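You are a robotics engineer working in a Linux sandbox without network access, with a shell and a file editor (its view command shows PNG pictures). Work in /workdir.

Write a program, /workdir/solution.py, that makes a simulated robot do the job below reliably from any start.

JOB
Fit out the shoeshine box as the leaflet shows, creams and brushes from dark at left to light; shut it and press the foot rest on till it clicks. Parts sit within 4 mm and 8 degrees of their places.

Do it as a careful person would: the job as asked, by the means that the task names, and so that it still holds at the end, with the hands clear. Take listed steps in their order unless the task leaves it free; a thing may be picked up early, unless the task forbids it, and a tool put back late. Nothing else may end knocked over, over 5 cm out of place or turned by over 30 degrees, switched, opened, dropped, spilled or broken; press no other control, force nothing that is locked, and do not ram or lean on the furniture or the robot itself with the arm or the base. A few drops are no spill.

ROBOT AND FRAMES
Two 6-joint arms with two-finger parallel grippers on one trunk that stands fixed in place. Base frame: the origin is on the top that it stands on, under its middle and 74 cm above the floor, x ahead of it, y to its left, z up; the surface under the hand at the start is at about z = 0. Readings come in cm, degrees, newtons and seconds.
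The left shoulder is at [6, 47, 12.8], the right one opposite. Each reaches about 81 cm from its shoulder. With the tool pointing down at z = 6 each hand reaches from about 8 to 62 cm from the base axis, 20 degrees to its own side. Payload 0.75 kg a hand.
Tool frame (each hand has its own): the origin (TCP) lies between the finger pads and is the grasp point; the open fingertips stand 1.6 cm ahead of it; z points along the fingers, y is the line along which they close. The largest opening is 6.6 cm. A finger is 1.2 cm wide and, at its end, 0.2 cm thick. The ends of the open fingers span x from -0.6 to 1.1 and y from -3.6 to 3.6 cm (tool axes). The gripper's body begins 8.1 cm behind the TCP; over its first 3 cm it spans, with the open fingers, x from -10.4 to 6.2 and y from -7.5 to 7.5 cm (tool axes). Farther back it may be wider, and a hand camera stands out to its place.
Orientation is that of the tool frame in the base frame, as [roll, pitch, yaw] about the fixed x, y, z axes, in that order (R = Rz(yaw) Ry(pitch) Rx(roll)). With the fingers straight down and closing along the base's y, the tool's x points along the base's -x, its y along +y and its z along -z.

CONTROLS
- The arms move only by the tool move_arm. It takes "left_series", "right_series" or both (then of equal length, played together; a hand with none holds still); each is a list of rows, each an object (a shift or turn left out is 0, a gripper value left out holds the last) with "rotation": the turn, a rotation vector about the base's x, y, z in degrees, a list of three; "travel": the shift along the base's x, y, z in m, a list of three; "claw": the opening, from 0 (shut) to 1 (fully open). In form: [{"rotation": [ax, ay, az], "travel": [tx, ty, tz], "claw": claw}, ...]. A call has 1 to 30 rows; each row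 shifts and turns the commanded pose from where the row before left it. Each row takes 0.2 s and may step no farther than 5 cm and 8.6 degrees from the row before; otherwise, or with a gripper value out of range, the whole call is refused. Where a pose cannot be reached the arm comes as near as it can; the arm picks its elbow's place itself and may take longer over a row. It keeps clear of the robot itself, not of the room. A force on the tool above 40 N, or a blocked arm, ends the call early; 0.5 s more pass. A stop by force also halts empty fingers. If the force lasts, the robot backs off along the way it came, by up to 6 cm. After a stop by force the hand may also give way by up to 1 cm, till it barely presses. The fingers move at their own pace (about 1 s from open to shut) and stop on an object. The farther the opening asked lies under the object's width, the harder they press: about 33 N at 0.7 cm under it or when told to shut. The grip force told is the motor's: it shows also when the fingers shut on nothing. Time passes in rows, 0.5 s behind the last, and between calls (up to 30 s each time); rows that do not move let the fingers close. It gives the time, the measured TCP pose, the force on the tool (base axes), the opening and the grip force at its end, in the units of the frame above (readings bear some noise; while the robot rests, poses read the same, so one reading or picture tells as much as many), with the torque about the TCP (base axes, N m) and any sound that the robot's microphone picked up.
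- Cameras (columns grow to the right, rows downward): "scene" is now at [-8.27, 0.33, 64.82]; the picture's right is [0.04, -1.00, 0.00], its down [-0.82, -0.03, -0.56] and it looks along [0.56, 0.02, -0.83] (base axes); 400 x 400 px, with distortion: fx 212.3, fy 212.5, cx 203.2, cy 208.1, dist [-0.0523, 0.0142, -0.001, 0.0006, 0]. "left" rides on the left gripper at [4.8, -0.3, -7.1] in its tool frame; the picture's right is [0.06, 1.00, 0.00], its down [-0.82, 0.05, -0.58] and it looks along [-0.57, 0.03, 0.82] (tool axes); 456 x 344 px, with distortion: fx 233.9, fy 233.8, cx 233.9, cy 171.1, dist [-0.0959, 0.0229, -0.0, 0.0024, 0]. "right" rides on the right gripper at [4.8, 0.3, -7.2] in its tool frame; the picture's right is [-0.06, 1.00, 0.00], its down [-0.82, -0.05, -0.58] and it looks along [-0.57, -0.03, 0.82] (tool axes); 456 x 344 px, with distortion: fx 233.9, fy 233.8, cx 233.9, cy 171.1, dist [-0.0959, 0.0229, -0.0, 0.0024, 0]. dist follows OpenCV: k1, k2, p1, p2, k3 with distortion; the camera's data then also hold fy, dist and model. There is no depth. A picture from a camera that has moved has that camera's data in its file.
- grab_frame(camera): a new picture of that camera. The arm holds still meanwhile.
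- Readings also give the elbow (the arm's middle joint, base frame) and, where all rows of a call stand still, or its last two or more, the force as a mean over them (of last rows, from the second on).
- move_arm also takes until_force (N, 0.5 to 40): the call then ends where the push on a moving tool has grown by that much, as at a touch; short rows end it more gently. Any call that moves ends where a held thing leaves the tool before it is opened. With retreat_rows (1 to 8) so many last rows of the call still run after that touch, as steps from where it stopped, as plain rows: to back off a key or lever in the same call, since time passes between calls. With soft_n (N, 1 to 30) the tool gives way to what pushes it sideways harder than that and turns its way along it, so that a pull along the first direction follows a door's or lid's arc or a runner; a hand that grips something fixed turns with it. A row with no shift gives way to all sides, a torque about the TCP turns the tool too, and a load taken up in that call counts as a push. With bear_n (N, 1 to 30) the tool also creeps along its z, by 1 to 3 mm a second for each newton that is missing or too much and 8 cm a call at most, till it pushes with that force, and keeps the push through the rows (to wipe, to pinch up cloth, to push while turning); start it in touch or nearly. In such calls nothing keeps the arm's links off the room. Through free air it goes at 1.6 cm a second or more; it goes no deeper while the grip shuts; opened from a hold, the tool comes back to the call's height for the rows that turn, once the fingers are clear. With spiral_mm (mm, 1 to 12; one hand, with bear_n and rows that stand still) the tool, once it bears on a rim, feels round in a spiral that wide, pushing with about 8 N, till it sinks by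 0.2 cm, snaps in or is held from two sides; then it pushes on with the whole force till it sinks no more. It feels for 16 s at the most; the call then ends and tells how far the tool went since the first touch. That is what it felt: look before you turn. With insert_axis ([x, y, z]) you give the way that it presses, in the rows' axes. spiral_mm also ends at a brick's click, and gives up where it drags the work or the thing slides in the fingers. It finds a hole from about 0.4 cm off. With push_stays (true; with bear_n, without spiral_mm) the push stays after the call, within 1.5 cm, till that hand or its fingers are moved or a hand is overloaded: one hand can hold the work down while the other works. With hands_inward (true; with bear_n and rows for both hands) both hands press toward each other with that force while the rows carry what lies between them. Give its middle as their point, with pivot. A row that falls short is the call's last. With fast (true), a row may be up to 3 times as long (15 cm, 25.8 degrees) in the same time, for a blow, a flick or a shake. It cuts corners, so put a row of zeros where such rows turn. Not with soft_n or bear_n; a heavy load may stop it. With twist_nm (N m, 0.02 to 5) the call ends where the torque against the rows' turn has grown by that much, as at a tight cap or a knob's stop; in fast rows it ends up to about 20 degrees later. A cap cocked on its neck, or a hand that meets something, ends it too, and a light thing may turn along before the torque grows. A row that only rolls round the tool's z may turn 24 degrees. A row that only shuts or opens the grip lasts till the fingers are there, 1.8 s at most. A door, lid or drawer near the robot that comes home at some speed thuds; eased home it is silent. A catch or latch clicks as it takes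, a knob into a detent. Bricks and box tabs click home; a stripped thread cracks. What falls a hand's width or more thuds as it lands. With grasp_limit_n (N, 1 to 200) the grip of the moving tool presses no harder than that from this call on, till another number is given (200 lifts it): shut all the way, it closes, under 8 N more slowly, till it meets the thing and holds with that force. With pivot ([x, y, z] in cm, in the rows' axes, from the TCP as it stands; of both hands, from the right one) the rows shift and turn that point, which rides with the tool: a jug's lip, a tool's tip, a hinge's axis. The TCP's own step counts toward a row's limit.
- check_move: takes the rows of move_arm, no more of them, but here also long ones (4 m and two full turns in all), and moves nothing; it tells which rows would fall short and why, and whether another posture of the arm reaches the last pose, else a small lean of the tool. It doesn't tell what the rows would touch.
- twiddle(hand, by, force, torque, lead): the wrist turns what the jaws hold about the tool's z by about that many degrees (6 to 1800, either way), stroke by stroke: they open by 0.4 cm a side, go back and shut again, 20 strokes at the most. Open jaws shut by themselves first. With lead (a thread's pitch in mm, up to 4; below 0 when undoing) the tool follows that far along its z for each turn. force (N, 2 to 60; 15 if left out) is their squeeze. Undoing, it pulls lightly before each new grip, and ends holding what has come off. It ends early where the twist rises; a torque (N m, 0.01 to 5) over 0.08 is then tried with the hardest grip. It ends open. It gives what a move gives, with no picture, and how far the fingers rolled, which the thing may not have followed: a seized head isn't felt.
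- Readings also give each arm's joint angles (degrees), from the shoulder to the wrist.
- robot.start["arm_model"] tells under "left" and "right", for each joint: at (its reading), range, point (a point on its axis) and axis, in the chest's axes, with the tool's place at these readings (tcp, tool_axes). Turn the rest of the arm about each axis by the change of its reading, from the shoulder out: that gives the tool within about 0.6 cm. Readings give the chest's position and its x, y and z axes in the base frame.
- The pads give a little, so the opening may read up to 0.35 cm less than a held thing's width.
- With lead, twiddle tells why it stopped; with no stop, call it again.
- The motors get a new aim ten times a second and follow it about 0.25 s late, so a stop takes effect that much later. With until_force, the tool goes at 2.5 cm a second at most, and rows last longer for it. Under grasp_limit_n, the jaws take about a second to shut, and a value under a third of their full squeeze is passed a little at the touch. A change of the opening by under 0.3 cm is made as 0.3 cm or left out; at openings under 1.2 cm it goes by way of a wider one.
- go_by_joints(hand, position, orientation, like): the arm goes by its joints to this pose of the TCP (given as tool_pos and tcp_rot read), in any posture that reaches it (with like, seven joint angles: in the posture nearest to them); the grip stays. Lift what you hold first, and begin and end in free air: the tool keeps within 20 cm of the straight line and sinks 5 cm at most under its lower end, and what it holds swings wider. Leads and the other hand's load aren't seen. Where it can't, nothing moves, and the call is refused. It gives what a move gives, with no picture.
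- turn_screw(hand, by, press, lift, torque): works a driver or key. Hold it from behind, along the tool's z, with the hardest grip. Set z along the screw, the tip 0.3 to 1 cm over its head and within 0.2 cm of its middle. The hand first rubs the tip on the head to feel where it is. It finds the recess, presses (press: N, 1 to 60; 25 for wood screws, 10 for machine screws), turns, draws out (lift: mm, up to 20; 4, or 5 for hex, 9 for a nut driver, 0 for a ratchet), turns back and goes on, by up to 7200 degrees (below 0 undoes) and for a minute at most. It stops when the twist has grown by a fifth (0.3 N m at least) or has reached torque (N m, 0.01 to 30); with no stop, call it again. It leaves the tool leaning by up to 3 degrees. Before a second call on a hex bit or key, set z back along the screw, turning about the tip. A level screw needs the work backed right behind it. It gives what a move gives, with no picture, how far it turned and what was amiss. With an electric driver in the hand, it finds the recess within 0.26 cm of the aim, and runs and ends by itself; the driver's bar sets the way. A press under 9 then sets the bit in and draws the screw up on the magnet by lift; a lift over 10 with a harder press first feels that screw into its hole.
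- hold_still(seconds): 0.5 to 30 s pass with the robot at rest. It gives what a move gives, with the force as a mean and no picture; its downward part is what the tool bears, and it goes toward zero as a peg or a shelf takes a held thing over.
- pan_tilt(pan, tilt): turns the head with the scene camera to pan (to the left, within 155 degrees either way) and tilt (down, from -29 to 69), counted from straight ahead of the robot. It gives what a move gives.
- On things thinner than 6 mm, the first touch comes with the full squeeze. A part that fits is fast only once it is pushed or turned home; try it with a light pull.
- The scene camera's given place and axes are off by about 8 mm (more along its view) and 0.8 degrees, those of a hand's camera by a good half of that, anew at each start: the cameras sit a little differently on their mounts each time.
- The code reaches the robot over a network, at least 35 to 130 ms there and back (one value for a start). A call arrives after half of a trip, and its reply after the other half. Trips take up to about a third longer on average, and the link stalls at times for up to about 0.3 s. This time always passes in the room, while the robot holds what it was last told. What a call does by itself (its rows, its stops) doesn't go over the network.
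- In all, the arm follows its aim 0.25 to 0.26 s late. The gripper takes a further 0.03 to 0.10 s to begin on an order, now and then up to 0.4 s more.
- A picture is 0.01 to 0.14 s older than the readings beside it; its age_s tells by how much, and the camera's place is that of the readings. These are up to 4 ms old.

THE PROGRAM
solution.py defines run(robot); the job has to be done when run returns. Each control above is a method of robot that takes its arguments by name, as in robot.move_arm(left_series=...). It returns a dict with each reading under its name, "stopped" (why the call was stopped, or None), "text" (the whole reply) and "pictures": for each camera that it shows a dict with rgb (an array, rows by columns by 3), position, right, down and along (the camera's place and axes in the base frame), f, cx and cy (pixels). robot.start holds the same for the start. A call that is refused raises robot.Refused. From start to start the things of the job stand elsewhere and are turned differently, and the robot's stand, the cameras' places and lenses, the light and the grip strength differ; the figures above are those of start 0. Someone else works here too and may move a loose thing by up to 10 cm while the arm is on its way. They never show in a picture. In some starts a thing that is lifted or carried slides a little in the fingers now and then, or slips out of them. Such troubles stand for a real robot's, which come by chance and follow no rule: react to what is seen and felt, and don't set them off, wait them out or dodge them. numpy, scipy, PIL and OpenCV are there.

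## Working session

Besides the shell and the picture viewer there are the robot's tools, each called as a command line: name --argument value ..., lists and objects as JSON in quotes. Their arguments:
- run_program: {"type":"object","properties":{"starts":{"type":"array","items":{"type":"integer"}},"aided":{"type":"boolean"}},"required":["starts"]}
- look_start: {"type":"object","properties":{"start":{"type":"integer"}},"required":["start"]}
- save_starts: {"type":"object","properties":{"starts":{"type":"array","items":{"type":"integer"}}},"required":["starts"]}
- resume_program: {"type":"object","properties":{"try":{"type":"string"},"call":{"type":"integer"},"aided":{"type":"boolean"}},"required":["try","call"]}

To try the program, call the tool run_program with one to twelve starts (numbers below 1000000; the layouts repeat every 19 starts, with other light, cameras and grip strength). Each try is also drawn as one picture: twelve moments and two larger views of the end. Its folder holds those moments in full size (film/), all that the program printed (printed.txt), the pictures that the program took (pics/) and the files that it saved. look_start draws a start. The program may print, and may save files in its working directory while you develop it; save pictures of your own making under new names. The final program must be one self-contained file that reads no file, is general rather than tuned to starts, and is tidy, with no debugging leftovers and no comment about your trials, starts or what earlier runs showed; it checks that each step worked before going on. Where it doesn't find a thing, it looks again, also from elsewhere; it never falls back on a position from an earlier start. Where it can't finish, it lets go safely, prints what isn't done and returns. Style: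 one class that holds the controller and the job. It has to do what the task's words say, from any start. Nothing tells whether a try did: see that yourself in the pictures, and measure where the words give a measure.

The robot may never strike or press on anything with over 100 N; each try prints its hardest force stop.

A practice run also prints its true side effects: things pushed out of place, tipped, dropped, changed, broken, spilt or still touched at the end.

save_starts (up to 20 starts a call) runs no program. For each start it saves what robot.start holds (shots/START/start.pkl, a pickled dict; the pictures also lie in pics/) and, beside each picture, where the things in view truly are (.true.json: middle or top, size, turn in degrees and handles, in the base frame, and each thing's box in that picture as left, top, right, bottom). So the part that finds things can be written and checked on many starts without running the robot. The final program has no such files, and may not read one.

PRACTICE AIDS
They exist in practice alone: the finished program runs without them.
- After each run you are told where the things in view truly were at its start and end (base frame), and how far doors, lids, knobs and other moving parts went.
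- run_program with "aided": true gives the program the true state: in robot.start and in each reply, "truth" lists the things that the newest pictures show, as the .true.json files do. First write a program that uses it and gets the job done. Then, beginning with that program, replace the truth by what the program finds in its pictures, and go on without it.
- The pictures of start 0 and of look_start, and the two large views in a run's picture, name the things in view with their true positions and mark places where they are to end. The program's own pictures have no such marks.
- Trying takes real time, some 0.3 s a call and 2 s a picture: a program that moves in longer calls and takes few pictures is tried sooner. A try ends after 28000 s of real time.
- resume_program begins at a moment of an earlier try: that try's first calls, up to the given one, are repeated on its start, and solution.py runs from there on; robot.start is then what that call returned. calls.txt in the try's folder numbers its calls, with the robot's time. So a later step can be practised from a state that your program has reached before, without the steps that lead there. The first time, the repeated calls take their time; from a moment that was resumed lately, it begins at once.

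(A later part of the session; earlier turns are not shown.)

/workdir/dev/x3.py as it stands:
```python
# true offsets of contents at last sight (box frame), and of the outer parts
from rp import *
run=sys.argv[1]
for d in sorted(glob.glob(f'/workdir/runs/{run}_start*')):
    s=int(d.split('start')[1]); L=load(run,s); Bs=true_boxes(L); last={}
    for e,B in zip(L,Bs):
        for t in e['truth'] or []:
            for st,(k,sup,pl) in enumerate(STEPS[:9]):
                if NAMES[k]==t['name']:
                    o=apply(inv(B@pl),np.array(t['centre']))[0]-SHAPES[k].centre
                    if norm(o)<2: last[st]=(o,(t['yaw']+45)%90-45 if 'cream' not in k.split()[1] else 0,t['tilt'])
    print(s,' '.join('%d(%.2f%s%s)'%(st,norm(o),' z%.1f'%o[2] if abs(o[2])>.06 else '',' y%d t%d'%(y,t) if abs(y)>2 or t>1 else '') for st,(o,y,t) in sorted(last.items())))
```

run_program --starts '[77,81,86,87,88,89,90,91]' --aided true

```text
start 77: the program ran to its end; ended at 1221 s after 700 calls; force stops 0; side effects: none; picture: runs/032_start77/film.png
truly, at the start (base frame, cm): long divider middle [63.0, -1.0, 2.9], turned 90.0 degrees; short divider middle [39.0, 21.0, 2.9], turned 90.0 degrees; short divider middle [39.0, 26.0, 2.9], turned 90.0 degrees; short divider middle [39.0, 31.0, 2.9], turned 90.0 degrees; black shoe cream middle [49.0, 30.5, 3.5], turned 90.0 degrees; brown shoe cream middle [49.0, 38.5, 3.5], turned 90.0 degrees; white shoe cream middle [49.0, 22.5, 3.5], turned 90.0 degrees; black shine brush middle [63.2, 37.5, 2.6], turned 90.0 degrees; cream shine brush middle [56.0, 37.5, 2.6], turned 90.0 degrees; round dauber middle [56.5, 21.0, 5.5], turned 90.0 degrees; round dauber middle [56.5, 27.0, 5.5], turned 90.0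 degrees; shoe horn middle [39.0, 39.0, 6.2], turned 90.0 degrees; shoeshine lid middle [50.5, -29.8, 3.7], turned 180.0 degrees; foot rest middle [63.3, 23.1, 2.3], turned 90.0 degrees; shoeshine box middle [47.0, -0.2, 4.6], turned 90.0 degrees; shoeshine box leaflet middle [19.6, 9.7, 13.3], turned 87.0 degrees
truly, at the end (base frame, cm): round dauber middle [43.8, 14.4, 6.3], turned 60.0 degrees; round dauber middle [50.2, 14.3, 6.3], turned 11.0 degrees; shoe horn middle [47.1, -15.2, 7.0], turned 90.0 degrees; shoeshine lid middle [47.0, -0.5, 10.4], turned 90.0 degrees; foot rest middle [47.0, -0.4, 13.5], turned 90.0 degrees; yellow t-shirt middle [32.6, -56.4, 3.2], its own corners (two of the hem, then the upper outer ends) [[41.4, -55.6, 0.2], [34.1, -56.9, 0.1], [28.1, -46.6, 0.1], [38.5, -64.0, 0.1]], the middle of its top edge [23.9, -54.1, 0.2], 22% lying open
Done. The worst offsets seen: 1.5 mm aside (black cream), 3.8 mm high (short divider), 1.7 degrees (short divider)

start 81: the program ran to its end; ended at 1426 s after 818 calls; force stops 0; side effects: none; picture: runs/032_start81/film.png
truly, at the start (base frame, cm): long divider middle [63.0, -1.0, 2.9], turned 90.0 degrees; short divider middle [39.0, 21.0, 2.9], turned 90.0 degrees; short divider middle [39.0, 26.0, 2.9], turned 90.0 degrees; short divider middle [39.0, 31.0, 2.9], turned 90.0 degrees; black shoe cream middle [49.0, 30.5, 3.5], turned 90.0 degrees; brown shoe cream middle [49.0, 38.5, 3.5], turned 90.0 degrees; white shoe cream middle [49.0, 22.5, 3.5], turned 90.0 degrees; black shine brush middle [63.2, 37.5, 2.6], turned 90.0 degrees; cream shine brush middle [56.0, 37.5, 2.6], turned 90.0 degrees; round dauber middle [56.5, 21.0, 5.5], turned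 90.0 degrees; round dauber middle [56.5, 27.0, 5.5], turned 90.0 degrees; shoe horn middle [39.0, 39.0, 6.2], turned 90.0 degrees; shoeshine lid middle [50.5, -29.8, 3.7], turned 180.0 degrees; foot rest middle [63.3, 23.2, 2.3], turned 90.0 degrees; shoeshine box leaflet middle [20.6, 4.3, 13.3], turned 86.0 degrees; shoeshine box middle [47.0, -0.2, 4.6], turned 90.0 degrees
truly, at the end (base frame, cm): round dauber middle [43.8, 14.4, 6.3], turned 73.0 degrees; round dauber middle [50.2, 14.4, 6.3], turned 57.0 degrees; shoe horn middle [47.0, -15.2, 7.0], turned 90.0 degrees; shoeshine lid middle [47.1, -0.5, 10.4], turned 90.0 degrees; foot rest middle [47.1, -0.4, 13.5], turned 90.0 degrees; yellow t-shirt middle [32.6, -56.4, 3.2], its own corners (two of the hem, then the upper outer ends) [[41.5, -55.6, 0.2], [34.1, -56.9, 0.1], [28.2, -46.6, 0.1], [38.5, -64.0, 0.1]], the middle of its top edge [23.9, -54.1, 0.2], 22% lying open
Setback: the white cream has slipped out of the fingers
Done. The worst offsets seen: 1.6 mm aside (black brush), 1.3 mm high (long divider), 1.3 degrees (cream brush)

start 86: the program ran to its end; ended at 1312 s after 761 calls; force stops 0; side effects: none; picture: runs/032_start86/film.png
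truly, at the start (base frame, cm): long divider middle [63.0, -1.0, 2.9], turned 90.0 degrees; short divider middle [39.0, 21.0, 2.9], turned 90.0 degrees; short divider middle [39.0, 26.0, 2.9], turned 90.0 degrees; short divider middle [39.0, 31.0, 2.9], turned 90.0 degrees; black shoe cream middle [49.0, 30.5, 3.5], turned 90.0 degrees; brown shoe cream middle [49.0, 38.5, 3.5], turned 90.0 degrees; white shoe cream middle [49.0, 22.5, 3.5], turned 90.0 degrees; black shine brush middle [63.2, 37.5, 2.6], turned 90.0 degrees; cream shine brush middle [56.0, 37.5, 2.6], turned 90.0 degrees; round dauber middle [56.5, 21.0, 5.5], turned 90.0 degrees; round dauber middle [56.5, 27.0, 5.5], turned 90.0 degrees; shoe horn middle [39.0, 39.0, 6.2], turned 90.0 degrees; shoeshine lid middle [50.5, -29.8, 3.7], turned 180.0 degrees; foot rest middle [63.3, 23.1, 2.3], turned 90.0 degrees; shoeshine box leaflet middle [18.6, 2.8, 13.3], turned 88.0 degrees; shoeshine box middle [47.0, -0.2, 4.6], turned 90.0 degrees
truly, at the end (base frame, cm): round dauber middle [43.9, 14.2, 6.3], turned -78.0 degrees; round dauber middle [50.2, 14.2, 6.3], turned 90.0 degrees; shoe horn middle [46.8, -15.4, 7.0], turned 90.0 degrees; shoeshine lid middle [46.9, -0.7, 10.4], turned 90.0 degrees; foot rest middle [46.9, -0.6, 13.5], turned 89.0 degrees; yellow t-shirt middle [32.6, -56.4, 3.2], its own corners (two of the hem, then the upper outer ends) [[41.4, -55.6, 0.2], [34.1, -56.9, 0.1], [28.1, -46.6, 0.1], [38.5, -64.0, 0.1]], the middle of its top edge [23.9, -54.1, 0.2], 22% lying open
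Done. The worst offsets seen: 2.7 mm aside (brown cream), 0.8 mm high (short divider), 0.7 degrees (foot rest)

start 87: the program ran to its end; ended at 1300 s after 715 calls; force stops 0; side effects: none; picture: runs/032_start87/film.png
truly, at the start (base frame, cm): long divider middle [63.0, -1.0, 2.9], turned 90.0 degrees; short divider middle [39.0, 21.0, 2.9], turned 90.0 degrees; short divider middle [39.0, 26.0, 2.9], turned 90.0 degrees; short divider middle [39.0, 31.0, 2.9], turned 90.0 degrees; black shoe cream middle [49.0, 30.5, 3.5], turned 90.0 degrees; brown shoe cream middle [49.0, 38.5, 3.5], turned 90.0 degrees; white shoe cream middle [49.0, 22.5, 3.5], turned 90.0 degrees; black shine brush middle [63.2, 37.5, 2.6], turned 90.0 degrees; cream shine brush middle [56.0, 37.5, 2.6], turned 90.0 degrees; round dauber middle [56.5, 21.0, 5.5], turned 90.0 degrees; round dauber middle [56.5, 27.0, 5.5], turned 90.0 degrees; shoe horn middle [39.0, 39.0, 6.2], turned 90.0 degrees; shoeshine lid middle [50.5, -29.8, 3.7], turned 180.0 degrees; foot rest middle [63.3, 23.1, 2.3], turned 90.0 degrees; shoeshine box leaflet middle [21.3, 5.2, 13.3], turned 87.0 degrees; shoeshine box middle [47.0, -0.2, 4.6], turned 90.0 degrees
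truly, at the end (base frame, cm): round dauber middle [50.1, 14.3, 6.3], turned -34.0 degrees; round dauber middle [43.9, 14.6, 6.3], turned 33.0 degrees; shoe horn middle [47.1, -15.3, 7.0], turned 90.0 degrees; shoeshine lid middle [47.0, -0.6, 10.4], turned 90.0 degrees; foot rest middle [47.0, -0.5, 13.5], turned 90.0 degrees; yellow t-shirt middle [32.6, -56.4, 3.2], its own corners (two of the hem, then the upper outer ends) [[41.4, -55.6, 0.2], [34.1, -56.9, 0.1], [28.1, -46.6, 0.1], [38.5, -64.0, 0.1]], the middle of its top edge [23.9, -54.1, 0.2], 22% lying open
Setback: the pictures do not agree on: box
Setback: the pictures do not agree on: box
Setback: the pictures do not agree on: box
Setback: the pictures do not agree on: box
Done. The worst offsets seen: 2.8 mm aside (dauber), 1.2 mm high (dauber), 2.9 degrees (dauber)

start 88: the program ran to its end; ended at 1282 s after 711 calls; force stops 0; side effects: none; picture: runs/032_start88/film.png
truly, at the start (base frame, cm): long divider middle [63.0, -1.0, 2.9], turned 90.0 degrees; short divider middle [39.0, 21.0, 2.9], turned 90.0 degrees; short divider middle [39.0, 26.0, 2.9], turned 90.0 degrees; short divider middle [39.0, 31.0, 2.9], turned 90.0 degrees; black shoe cream middle [49.0, 30.5, 3.5], turned 90.0 degrees; brown shoe cream middle [49.0, 38.5, 3.5], turned 90.0 degrees; white shoe cream middle [49.0, 22.5, 3.5], turned 90.0 degrees; black shine brush middle [63.2, 37.5, 2.6], turned 90.0 degrees; cream shine brush middle [56.0, 37.5, 2.6], turned 90.0 degrees; round dauber middle [56.5, 21.0, 5.5], turned 90.0 degrees; round dauber middle [56.5, 27.0, 5.5], turned 90.0 degrees; shoe horn middle [39.0, 39.0, 6.2], turned 90.0 degrees; shoeshine lid middle [50.5, -29.8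, 3.7], turned 180.0 degrees; foot rest middle [63.3, 23.1, 2.3], turned 90.0 degrees; shoeshine box middle [47.0, -0.2, 4.6], turned 90.0 degrees; shoeshine box leaflet middle [19.5, 10.4, 13.3], turned 93.0 degrees
truly, at the end (base frame, cm): round dauber middle [43.8, 14.4, 6.3], turned 98.0 degrees; round dauber middle [50.2, 14.4, 6.3], turned 76.0 degrees; shoe horn middle [47.0, -15.3, 7.0], turned 91.0 degrees; shoeshine lid middle [47.0, -0.5, 10.4], turned 90.0 degrees; foot rest middle [47.0, -0.4, 13.5], turned 90.0 degrees; yellow t-shirt middle [32.6, -56.4, 3.2], its own corners (two of the hem, then the upper outer ends) [[41.4, -55.6, 0.2], [34.1, -56.9, 0.1], [28.1, -46.6, 0.1], [38.5, -64.0, 0.1]], the middle of its top edge [23.9, -54.1, 0.2], 22% lying open
Setback: the pictures do not agree on: box
Setback: the pictures do not agree on: box
Done. The worst offsets seen: 1.7 mm aside (cream brush), 3.3 mm high (short divider), 1.5 degrees (short divider)

start 89: the program ran to its end; ended at 1336 s after 748 calls; force stops 0; side effects: none; picture: runs/032_start89/film.png
truly, at the start (base frame, cm): long divider middle [63.0, -1.0, 2.9], turned 90.0 degrees; short divider middle [39.0, 21.0, 2.9], turned 90.0 degrees; short divider middle [39.0, 26.0, 2.9], turned 90.0 degrees; short divider middle [39.0, 31.0, 2.9], turned 90.0 degrees; black shoe cream middle [49.0, 30.5, 3.5], turned 90.0 degrees; brown shoe cream middle [49.0, 38.5, 3.5], turned 90.0 degrees; white shoe cream middle [49.0, 22.5, 3.5], turned 90.0 degrees; black shine brush middle [63.2, 37.5, 2.6], turned 90.0 degrees; cream shine brush middle [56.0, 37.5, 2.6], turned 90.0 degrees; round dauber middle [56.5, 21.0, 5.5], turned 90.0 degrees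; round dauber middle [56.5, 27.0, 5.5], turned 90.0 degrees; shoe horn middle [39.0, 39.0, 6.2], turned 90.0 degrees; shoeshine lid middle [50.5, -29.8, 3.7], turned 180.0 degrees; foot rest middle [63.3, 23.1, 2.3], turned 90.0 degrees; shoeshine box leaflet middle [18.8, 13.2, 13.3], turned 86.0 degrees; shoeshine box middle [47.0, -0.2, 4.6], turned 90.0 degrees
truly, at the end (base frame, cm): round dauber middle [43.9, 14.4, 6.3], turned 52.0 degrees; round dauber middle [50.2, 14.4, 6.3], turned 15.0 degrees; shoe horn middle [46.9, -15.3, 7.0], turned 91.0 degrees; shoeshine lid middle [47.1, -0.6, 10.4], turned 90.0 degrees; foot rest middle [47.1, -0.4, 13.5], turned 90.0 degrees; yellow t-shirt middle [32.6, -56.4, 3.2], its own corners (two of the hem, then the upper outer ends) [[41.4, -55.6, 0.2], [34.1, -56.9, 0.1], [28.1, -46.6, 0.1], [38.5, -64.0, 0.1]], the middle of its top edge [23.9, -54.1, 0.2], 22% lying open
Setback: not where it was: lid
Done. The worst offsets seen: 2.4 mm aside (white cream), 1.4 mm high (long divider), 0.8 degrees (foot rest)

start 90: the program ran to its end; ended at 1344 s after 770 calls; force stops 0; side effects: none; picture: runs/032_start90/film.png
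truly, at the start (base frame, cm): long divider middle [63.0, -1.0, 2.9], turned 90.0 degrees; short divider middle [39.0, 21.0, 2.9], turned 90.0 degrees; short divider middle [39.0, 26.0, 2.9], turned 90.0 degrees; short divider middle [39.0, 31.0, 2.9], turned 90.0 degrees; black shoe cream middle [49.0, 30.5, 3.5], turned 90.0 degrees; brown shoe cream middle [49.0, 38.5, 3.5], turned 90.0 degrees; white shoe cream middle [49.0, 22.5, 3.5], turned 90.0 degrees; black shine brush middle [63.2, 37.5, 2.6], turned 90.0 degrees; cream shine brush middle [56.0, 37.5, 2.6], turned 90.0 degrees; round dauber middle [56.5, 21.0, 5.5], turned 90.0 degrees; round dauber middle [56.5, 27.0, 5.5], turned 90.0 degrees; shoe horn middle [39.0, 39.0, 6.2], turned 90.0 degrees; shoeshine lid middle [50.5, -29.8, 3.7], turned 180.0 degrees; foot rest middle [63.3, 23.1, 2.3], turned 90.0 degrees; shoeshine box leaflet middle [20.3, 1.9, 13.3], turned 86.0 degrees; shoeshine box middle [47.0, -0.2, 4.6], turned 90.0 degrees
truly, at the end (base frame, cm): round dauber middle [43.7, 14.4, 6.3], turned 76.0 degrees; round dauber middle [50.1, 14.4, 6.3], turned 88.0 degrees; shoe horn middle [47.0, -15.2, 7.0], turned 90.0 degrees; shoeshine lid middle [47.0, -0.5, 10.4], turned 90.0 degrees; foot rest middle [47.0, -0.4, 13.5], turned 90.0 degrees; yellow t-shirt middle [32.6, -56.4, 3.2], its own corners (two of the hem, then the upper outer ends) [[41.4, -55.6, 0.2], [34.1, -56.9, 0.1], [28.1, -46.6, 0.1], [38.5, -64.0, 0.1]], the middle of its top edge [23.9, -54.1, 0.2], 22% lying open
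Setback: not where it was: black cream
Done. The worst offsets seen: 2.0 mm aside (black brush), 0.7 mm high (long divider), 1.5 degrees (black brush)

start 91: the program ran to its end; ended at 1172 s after 678 calls; force stops 0; side effects: none; picture: runs/032_start91/film.png
truly, at the start (base frame, cm): long divider middle [63.0, -1.0, 2.9], turned 90.0 degrees; short divider middle [39.0, 21.0, 2.9], turned 90.0 degrees; short divider middle [39.0, 26.0, 2.9], turned 90.0 degrees; short divider middle [39.0, 31.0, 2.9], turned 90.0 degrees; black shoe cream middle [49.0, 30.5, 3.5], turned 90.0 degrees; brown shoe cream middle [49.0, 38.5, 3.5], turned 90.0 degrees; white shoe cream middle [49.0, 22.5, 3.5], turned 90.0 degrees; black shine brush middle [63.2, 37.5, 2.6], turned 90.0 degrees; cream shine brush middle [56.0, 37.5, 2.6], turned 90.0 degrees; round dauber middle [56.5, 21.0, 5.5], turned 90.0 degrees; round dauber middle [56.5, 27.0, 5.5], turned 90.0 degrees; shoe horn middle [39.0, 39.0, 6.2], turned 90.0 degrees; shoeshine lid middle [50.5, -29.8, 3.7], turned 180.0 degrees; foot rest middle [63.3, 23.1, 2.3], turned 90.0 degrees; shoeshine box leaflet middle [21.6, -6.9, 13.3], turned 93.0 degrees; shoeshine box middle [47.0, -0.2, 4.6], turned 90.0 degrees
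truly, at the end (base frame, cm): round dauber middle [43.8, 14.4, 6.3], turned 51.0 degrees; round dauber middle [50.1, 14.4, 6.3], turned 20.0 degrees; shoe horn middle [47.1, -15.4, 7.0], turned 90.0 degrees; shoeshine lid middle [47.0, -0.6, 10.4], turned 90.0 degrees; foot rest middle [47.0, -0.4, 13.5], turned 90.0 degrees; yellow t-shirt middle [32.6, -56.4, 3.2], its own corners (two of the hem, then the upper outer ends) [[41.4, -55.6, 0.2], [34.1, -56.9, 0.1], [28.1, -46.6, 0.1], [38.5, -64.0, 0.1]], the middle of its top edge [23.9, -54.1, 0.2], 22% lying open
Done. The worst offsets seen: 1.9 mm aside (black brush), 4.5 mm high (long divider), 2.5 degrees (long divider)
```

```bash
cd /workdir && python3 dev/x3.py 032 2>&1 | tail -80; grep -c "wide" runs/032_*/dev.txt
```

```text
77 0(0.00) 1(0.10) 2(0.10) 3(0.10) 4(0.10) 5(0.14) 6(0.00) 7(0.20) 8(0.10)
81 0(0.10) 1(0.00) 2(0.00) 3(0.10) 4(0.22) 5(0.00) 6(0.10) 7(0.10) 8(0.00)
86 0(0.00) 1(0.10) 2(0.00) 3(0.10) 4(0.10) 5(0.28) 6(0.14) 7(0.22) 8(0.22)
87 0(0.00) 1(0.00) 2(0.10) 3(0.00) 4(0.10) 5(0.20) 6(0.00) 7(0.10) 8(0.00)
88 0(0.00) 1(0.10) 2(0.10) 3(0.00) 4(0.10) 5(0.10) 6(0.00) 7(0.10) 8(0.20)
89 0(0.14) 1(0.10) 2(0.00) 3(0.10) 4(0.00) 5(0.00) 6(0.14) 7(0.14) 8(0.00)
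90 0(0.10) 1(0.00) 2(0.00) 3(0.00) 4(0.22) 5(0.10) 6(0.00) 7(0.14) 8(0.00)
91 0(0.00) 1(0.00) 2(0.00) 3(0.10) 4(0.14) 5(0.14) 6(0.14) 7(0.20) 8(0.10)
runs/032_start77/dev.txt:0
runs/032_start81/dev.txt:1
runs/032_start86/dev.txt:2
runs/032_start87/dev.txt:0
runs/032_start88/dev.txt:0
runs/032_start89/dev.txt:0
runs/032_start90/dev.txt:0
runs/032_start91/dev.txt:1
```

```bash
cd /workdir && cat dev/x3.py; cat src/z_dev.py; grep -n "wide" runs/032_*/dev.txt
```

```text
# true offsets of contents at last sight (box frame), and of the outer parts
from rp import *
run=sys.argv[1]
for d in sorted(glob.glob(f'/workdir/runs/{run}_start*')):
    s=int(d.split('start')[1]); L=load(run,s); Bs=true_boxes(L); last={}
    for e,B in zip(L,Bs):
        for t in e['truth'] or []:
            for st,(k,sup,pl) in enumerate(STEPS[:9]):
                if NAMES[k]==t['name']:
                    o=apply(inv(B@pl),np.array(t['centre']))[0]-SHAPES[k].centre
                    if norm(o)<2: last[st]=(o,(t['yaw']+45)%90-45 if 'cream' not in k.split()[1] else 0,t['tilt'])
    print(s,' '.join('%d(%.2f%s%s)'%(st,norm(o),' z%.1f'%o[2] if abs(o[2])>.06 else '',' y%d t%d'%(y,t) if abs(y)>2 or t>1 else '') for st,(o,y,t) in sorted(last.items())))


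# DEV HOOKS
import pickle, time, traceback, os, builtins
np.set_printoptions(precision=2, suppress=True, linewidth=200)
J=ShoeshineJob
LOG=[]; MOVES=[]
OUT=open('dev.txt','w',buffering=1)
def P(*a): builtins.print(*a,file=OUT)
def print(*a):
    P('##',*a); builtins.print(*a)
    if 'Setback' in a[0] or 'Stopped' in a[0]: P('   at',' < '.join(f.name for f in traceback.extract_tb(a[1].__traceback__)[::-1] if f.name not in('new','f')))
class Spy:
    def __init__(s,r): s.r=r; s.start=pickle.load(open('/workdir/shots/0/start.pkl','rb')) if CKPT else r.start; s.Refused=r.Refused; s.n=0; s.last={}; s.pic=None; s.clock=0; s.dropped=set(); s.fuse=None; s.rng=np.random.default_rng(int(abs(np.sum(s.start['pictures']['scene']['position']))*1e4))
    def __getattr__(s,k):
        def f(**kw):
            job=s.job; hand=k=='move_arm' and next(iter(kw))[:-7]; arm=hand and job.arms[HANDS.index(hand)]; forced=False
            if arm and arm.held and job.now in DROPS and job.now not in s.dropped and 'travel' in kw[hand+'_series'][0]:
                rows=[dict(x) for x in kw[hand+'_series']]; s.fuse=s.fuse if s.fuse is not None else int(s.rng.integers(3,19))
                if s.fuse<len(rows):
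                    rows=rows[:s.fuse+3]; rows[s.fuse]['claw']=min((arm.width+.9)/WIDEST,1); s.r.move_arm(**{hand+'_series':rows}); s.n+=1
                    kw={hand+'_series':[{'claw':0}]}; s.dropped.add(job.now); s.fuse=None; forced=True
                else: s.fuse-=len(rows)
            s.n+=1; r=getattr(s.r,k)(**kw)
            if forced: r['stopped']='forced drop'
            s.clock=r.get('clock',s.clock)
            if k=='grab_frame': s.pic=r
            else:
                s.last=r
                extra=[l for l in r['text'].split('\n') if not l.startswith(('clock','left_','right_','chest','head')) and 'joints allow' not in l and 'stops so far' not in l and 'hardest press' not in l]
                if r['stopped'] or extra: P('  !!',s.n,k,r['stopped'],' | '.join(extra)[:300],[r[h+'_wrist_force'] for h in HANDS])
            return r
        return f
def wrap(name,after=None,before=None):
    old=getattr(J,name)
    def new(self,*a,**k):
        if before: before(self,*a,**k)
        r=old(self,*a,**k)
        if after: after(self,r,*a,**k)
        return r
    setattr(J,name,new)
def bname(t): return next((k for k,v in {**SHAPES,**{'+'+k:v for k,v in STANDS.items()}}.items() if v is t.body),'*'+t.kind)
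def unname(n): return STANDS[n[1:]] if n[0]=='+' else shape(SHAPES[n[1:]].solids+STANDS[n[1:]].solids) if n[0]=='*' else SHAPES[n]
def rel(s,t):
    T=s.place_of(t)
    try: S=s.seat_of(s.now)
    except RuntimeError: return twist(T)
    return twist(inv(S)@T) if norm(S[:3,3]-T[:3,3])<12 else twist(T)
def after_look(self,cam,eye,last=None,keen=False):
    r=self.robot.pic
    LOG.append(dict(n=self.robot.n,eye=eye.name,C=self.place_of(eye),pic={k:v for k,v in r['pictures'][eye.name].items() if k!='rgb'},truth=r.get('truth'),last=last and last.kind,step=self.now,
        things=[(t.kind,bname(t),self.place_of(t),t.quality) for t in self.things],
        arms=[(a.angles,a.width,a.pose,a.fore_pose,a.upper_pose,a.errors,a.reading) for a in self.arms]))
    b=[t.quality for t in self.things if t.kind=='box']; d=lambda q: q if q is None else '%.2f'%q
    P('  look',self.robot.n,eye.name,'box',b and d(b[0]),'|',last and 'q '+str(d(last.quality)),last and rel(self,last),'bad:',[t.kind for t in self.things[1:] if t.quality==0 and t.kind not in('stand','leaflet')])
def desc(T): return 'p%s z%s cam%s'%(T[:3,3].round(1),T[:3,2].round(2),T[:3,0].round(1))
def save(self):
    r=self.robot; self.robot=None; tr=self.troubles; self.troubles=None; N=[t for t in self.nodes if hasattr(t,'body')]; B=[t.body for t in N]; names=[bname(t) for t in N]
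    L=[a.lens.image for a in self.arms]
    for a in self.arms: a.lens.image=None
    for t,n in zip(N,names): t.body=n
    pickle.dump(self.__dict__,open('ckpt%d.pkl'%r.n,'wb'))
    for t,b in zip(N,B): t.body=b
    for a,l in zip(self.arms,L): a.lens.image=l
    self.robot=r; self.troubles=tr
def before_step(self,step):
    self.now=step; P('STEP',step,STEPS[step][0],'call',self.robot.n,'clock',self.robot.clock,'cpu',round(time.process_time())); save(self)
    if step>LAST: raise KeyboardInterrupt
J.now=0
wrap('look',after_look); wrap('do_step',before=before_step)
wrap('recover',before=lambda s: (P('RECOVER',s.robot.n),s.surveyed and save(s)))
wrap('adopt',lambda s,r,e,t,f: P(' adopt',s.robot.n,e.name,t.kind,twist(s.place_of(t)).round(1),'q%.2f g%.1f sh%.2f sc%.0f'%(f.quality,f.seen.gain,f.seen.share,f.score) if hasattr(f,'quality') else 'together sc%.0f c%s tilt %.0f TRUE %s'%(f.score,apply(f.place,t.body.centre)[0].round(1),angle_between(f.place[:3,2],Z),[(x['centre'],x['tilt']) for x in s.robot.pic.get('truth') or [] if x['name'].split()[-1]==t.kind.split()[-1] and norm(x['centre']-apply(f.place,t.body.centre)[0])<5])))
wrap('spot_again',lambda s,r,*a: r is not None and P('  hint',r.round(1)))
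_work=J.work
def work(s):
    while True:
        _work(s)
        if not DROPS or len(s.done)==len(STEPS): return
        step=min(set(range(len(STEPS)))-s.done); P('SKIP',step,STEPS[step][0],s.missing()); s.withdraw_hands(); s.setbacks=0; s.inspections=[]
        if any(a.held for a in s.arms) or set(s.missing())&set(LARGE[:3]): return
        for k in s.missing():
            WANTED[k]=sum(t.kind==k for t in s.things); s.done.update(sorted(i for i,x in enumerate(STEPS) if x[0]==k and i not in s.done)[WANTED[k]-sum(x[0]==k and i in s.done for i,x in enumerate(STEPS)):])
        s.done.add(step)
        if step==9: s.done.add(10)
J.work=work
if DROPS: SETBACKS=4
wrap('forget',before=lambda s,t: P(' forget',s.robot.n,t.kind,twist(s.place_of(t)).round(1)))
wrap('survey',lambda s,r: [P(' found',t.kind,twist(s.place_of(t))[[0,1,5]].round(1),'votes %.0f'%t.votes) for t in s.things if t.kind in WANTED])
wrap('take_hold',before=lambda s,r: P(' plan',r.arm.name,'%.2f'%r.cost,desc(s.place_of(r.thing)@r.tool),solve(r.arm,s.place_of(r.thing)@r.tool).round()))
wrap('attach',lambda s,r,p,h: P(' holds',s.robot.n,p.arm.name,'width',p.arm.width,'miss',twist(h@p.grip)))
wrap('line_up',before=lambda s,th,st,rel: P(' put',th.parent.name,twist(rel),desc(s.seat_of(st)@rel@inv(th.local)),solve(th.parent,s.seat_of(st)@rel@inv(th.local)).round()))
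wrap('plan_handover',lambda s,r,th,st: P(' way %.2f'%r.cost,*((desc(inv(th.local)),'->',desc(r.grip),'at',twist(r.part).round()) if r.cost<1e9 else ())))
def after_move(tag):
    def f(s,r,arm,*a,**k):
        if arm.held and norm(s.seat_of(s.now)[:3,3]-s.place_of(arm.held)[:3,3])<12:
            P('   ',tag,s.robot.n,rel(s,arm.held),'F',s.robot.last[arm.name+'_wrist_force'],arm.width)
        elif tag=='nudge' and arm.width<.1: P('    press',s.robot.n,arm.pose[:3,3],'F',s.robot.last[arm.name+'_wrist_force'])
    return f
wrap('feel_in',lambda s,r,*a: P('  felt',r,'h %.2f'%s.heights(*a[:2]).max(),'box',twist(s.place_of(s.thing('box')))[[0,1,5]]))
wrap('sits_well',lambda s,r,t: P('  sits',r,'%.2f'%s.misplacement(t),rel(s,t)))
for _t in('wiggle','nudge','glide'): wrap(_t,after_move(_t))
wrap('drive',lambda s,r,a,path,pace: MOVES.append((s.robot.n,a.name,a.command.copy(),a.reading.copy(),a.side.copy(),a.held and a.held.kind,pace,a.lead.copy(),path[-1]-a.angles)))
wrap('set_opening',lambda s,r,a,w: w==0 and P('  shut',s.robot.n,a.name,a.width))
wrap('anchor',lambda s,r,a: P(' anchor',s.robot.n,a.name,a.command-a.reading,a.lead,s.robot.last[a.name+'_joint angles']))
wrap('wide_fit',lambda s,r,cam,eye,t,*a: r and t.kind in WANTED and P('  wide',s.robot.n,eye.name,t.kind,'q%.2f leap %.1f'%(r.quality,r.leap),twist(inv(inv(s.place_of(eye))@s.place_of(t))@r.pose)))
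def run(robot):
    job=J(Spy(robot)); job.robot.job=job
    try:
        if CKPT:
            r=job.robot; d=job.__dict__; job.__dict__={**d,**pickle.load(open(CKPT,'rb'))}; job.troubles=d['troubles']; job.moved=job.moved if isinstance(job.moved,set) else set(); job.robot=r; r.n=int(CKPT.split('ckpt')[-1][:-4]); J.raise_arms=lambda s: None
            for t in job.nodes:
                if hasattr(t,'body'): t.body=unname(t.body)
            if not RECOVER:
                old=J.recover; J.recover=lambda s: setattr(J,'recover',old)
        if EXP: exec(open(EXP).read(),{**globals(),'job':job,'s':job}); raise KeyboardInterrupt
        if SKIP: wrap('survey',lambda s,r: (s.done.update(SKIP),s.inspections.pop(0)))
        job.run()
    except KeyboardInterrupt: pass
    except Exception: traceback.print_exc(file=OUT); builtins.print(traceback.format_exc()[-300:])
    P('END',job.robot.n,job.robot.clock,round(time.process_time()))
    pickle.dump(LOG,open('log.pkl','wb')); pickle.dump(MOVES,open('moves.pkl','wb')); OUT.close()
runs/032_start81/dev.txt:463:  wide 611 left lid q0.69 leap 0.8 [-0.01  0.01 -0.1   2.57  0.17 -0.09]
runs/032_start86/dev.txt:115:  wide 126 right box q0.66 leap 2.3 [ 1.34 -0.01  0.02  0.01 -0.02 -0.99]
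runs/032_start86/dev.txt:126:  wide 143 left box q0.61 leap 1.1 [-0.82 -0.08 -0.02 -0.09 -0.01 -0.11]
runs/032_start91/dev.txt:26:  wide 22 right long divider q0.67 leap 5.2 [-1.21 -0.24  0.04  0.08 -0.1   6.05]
```

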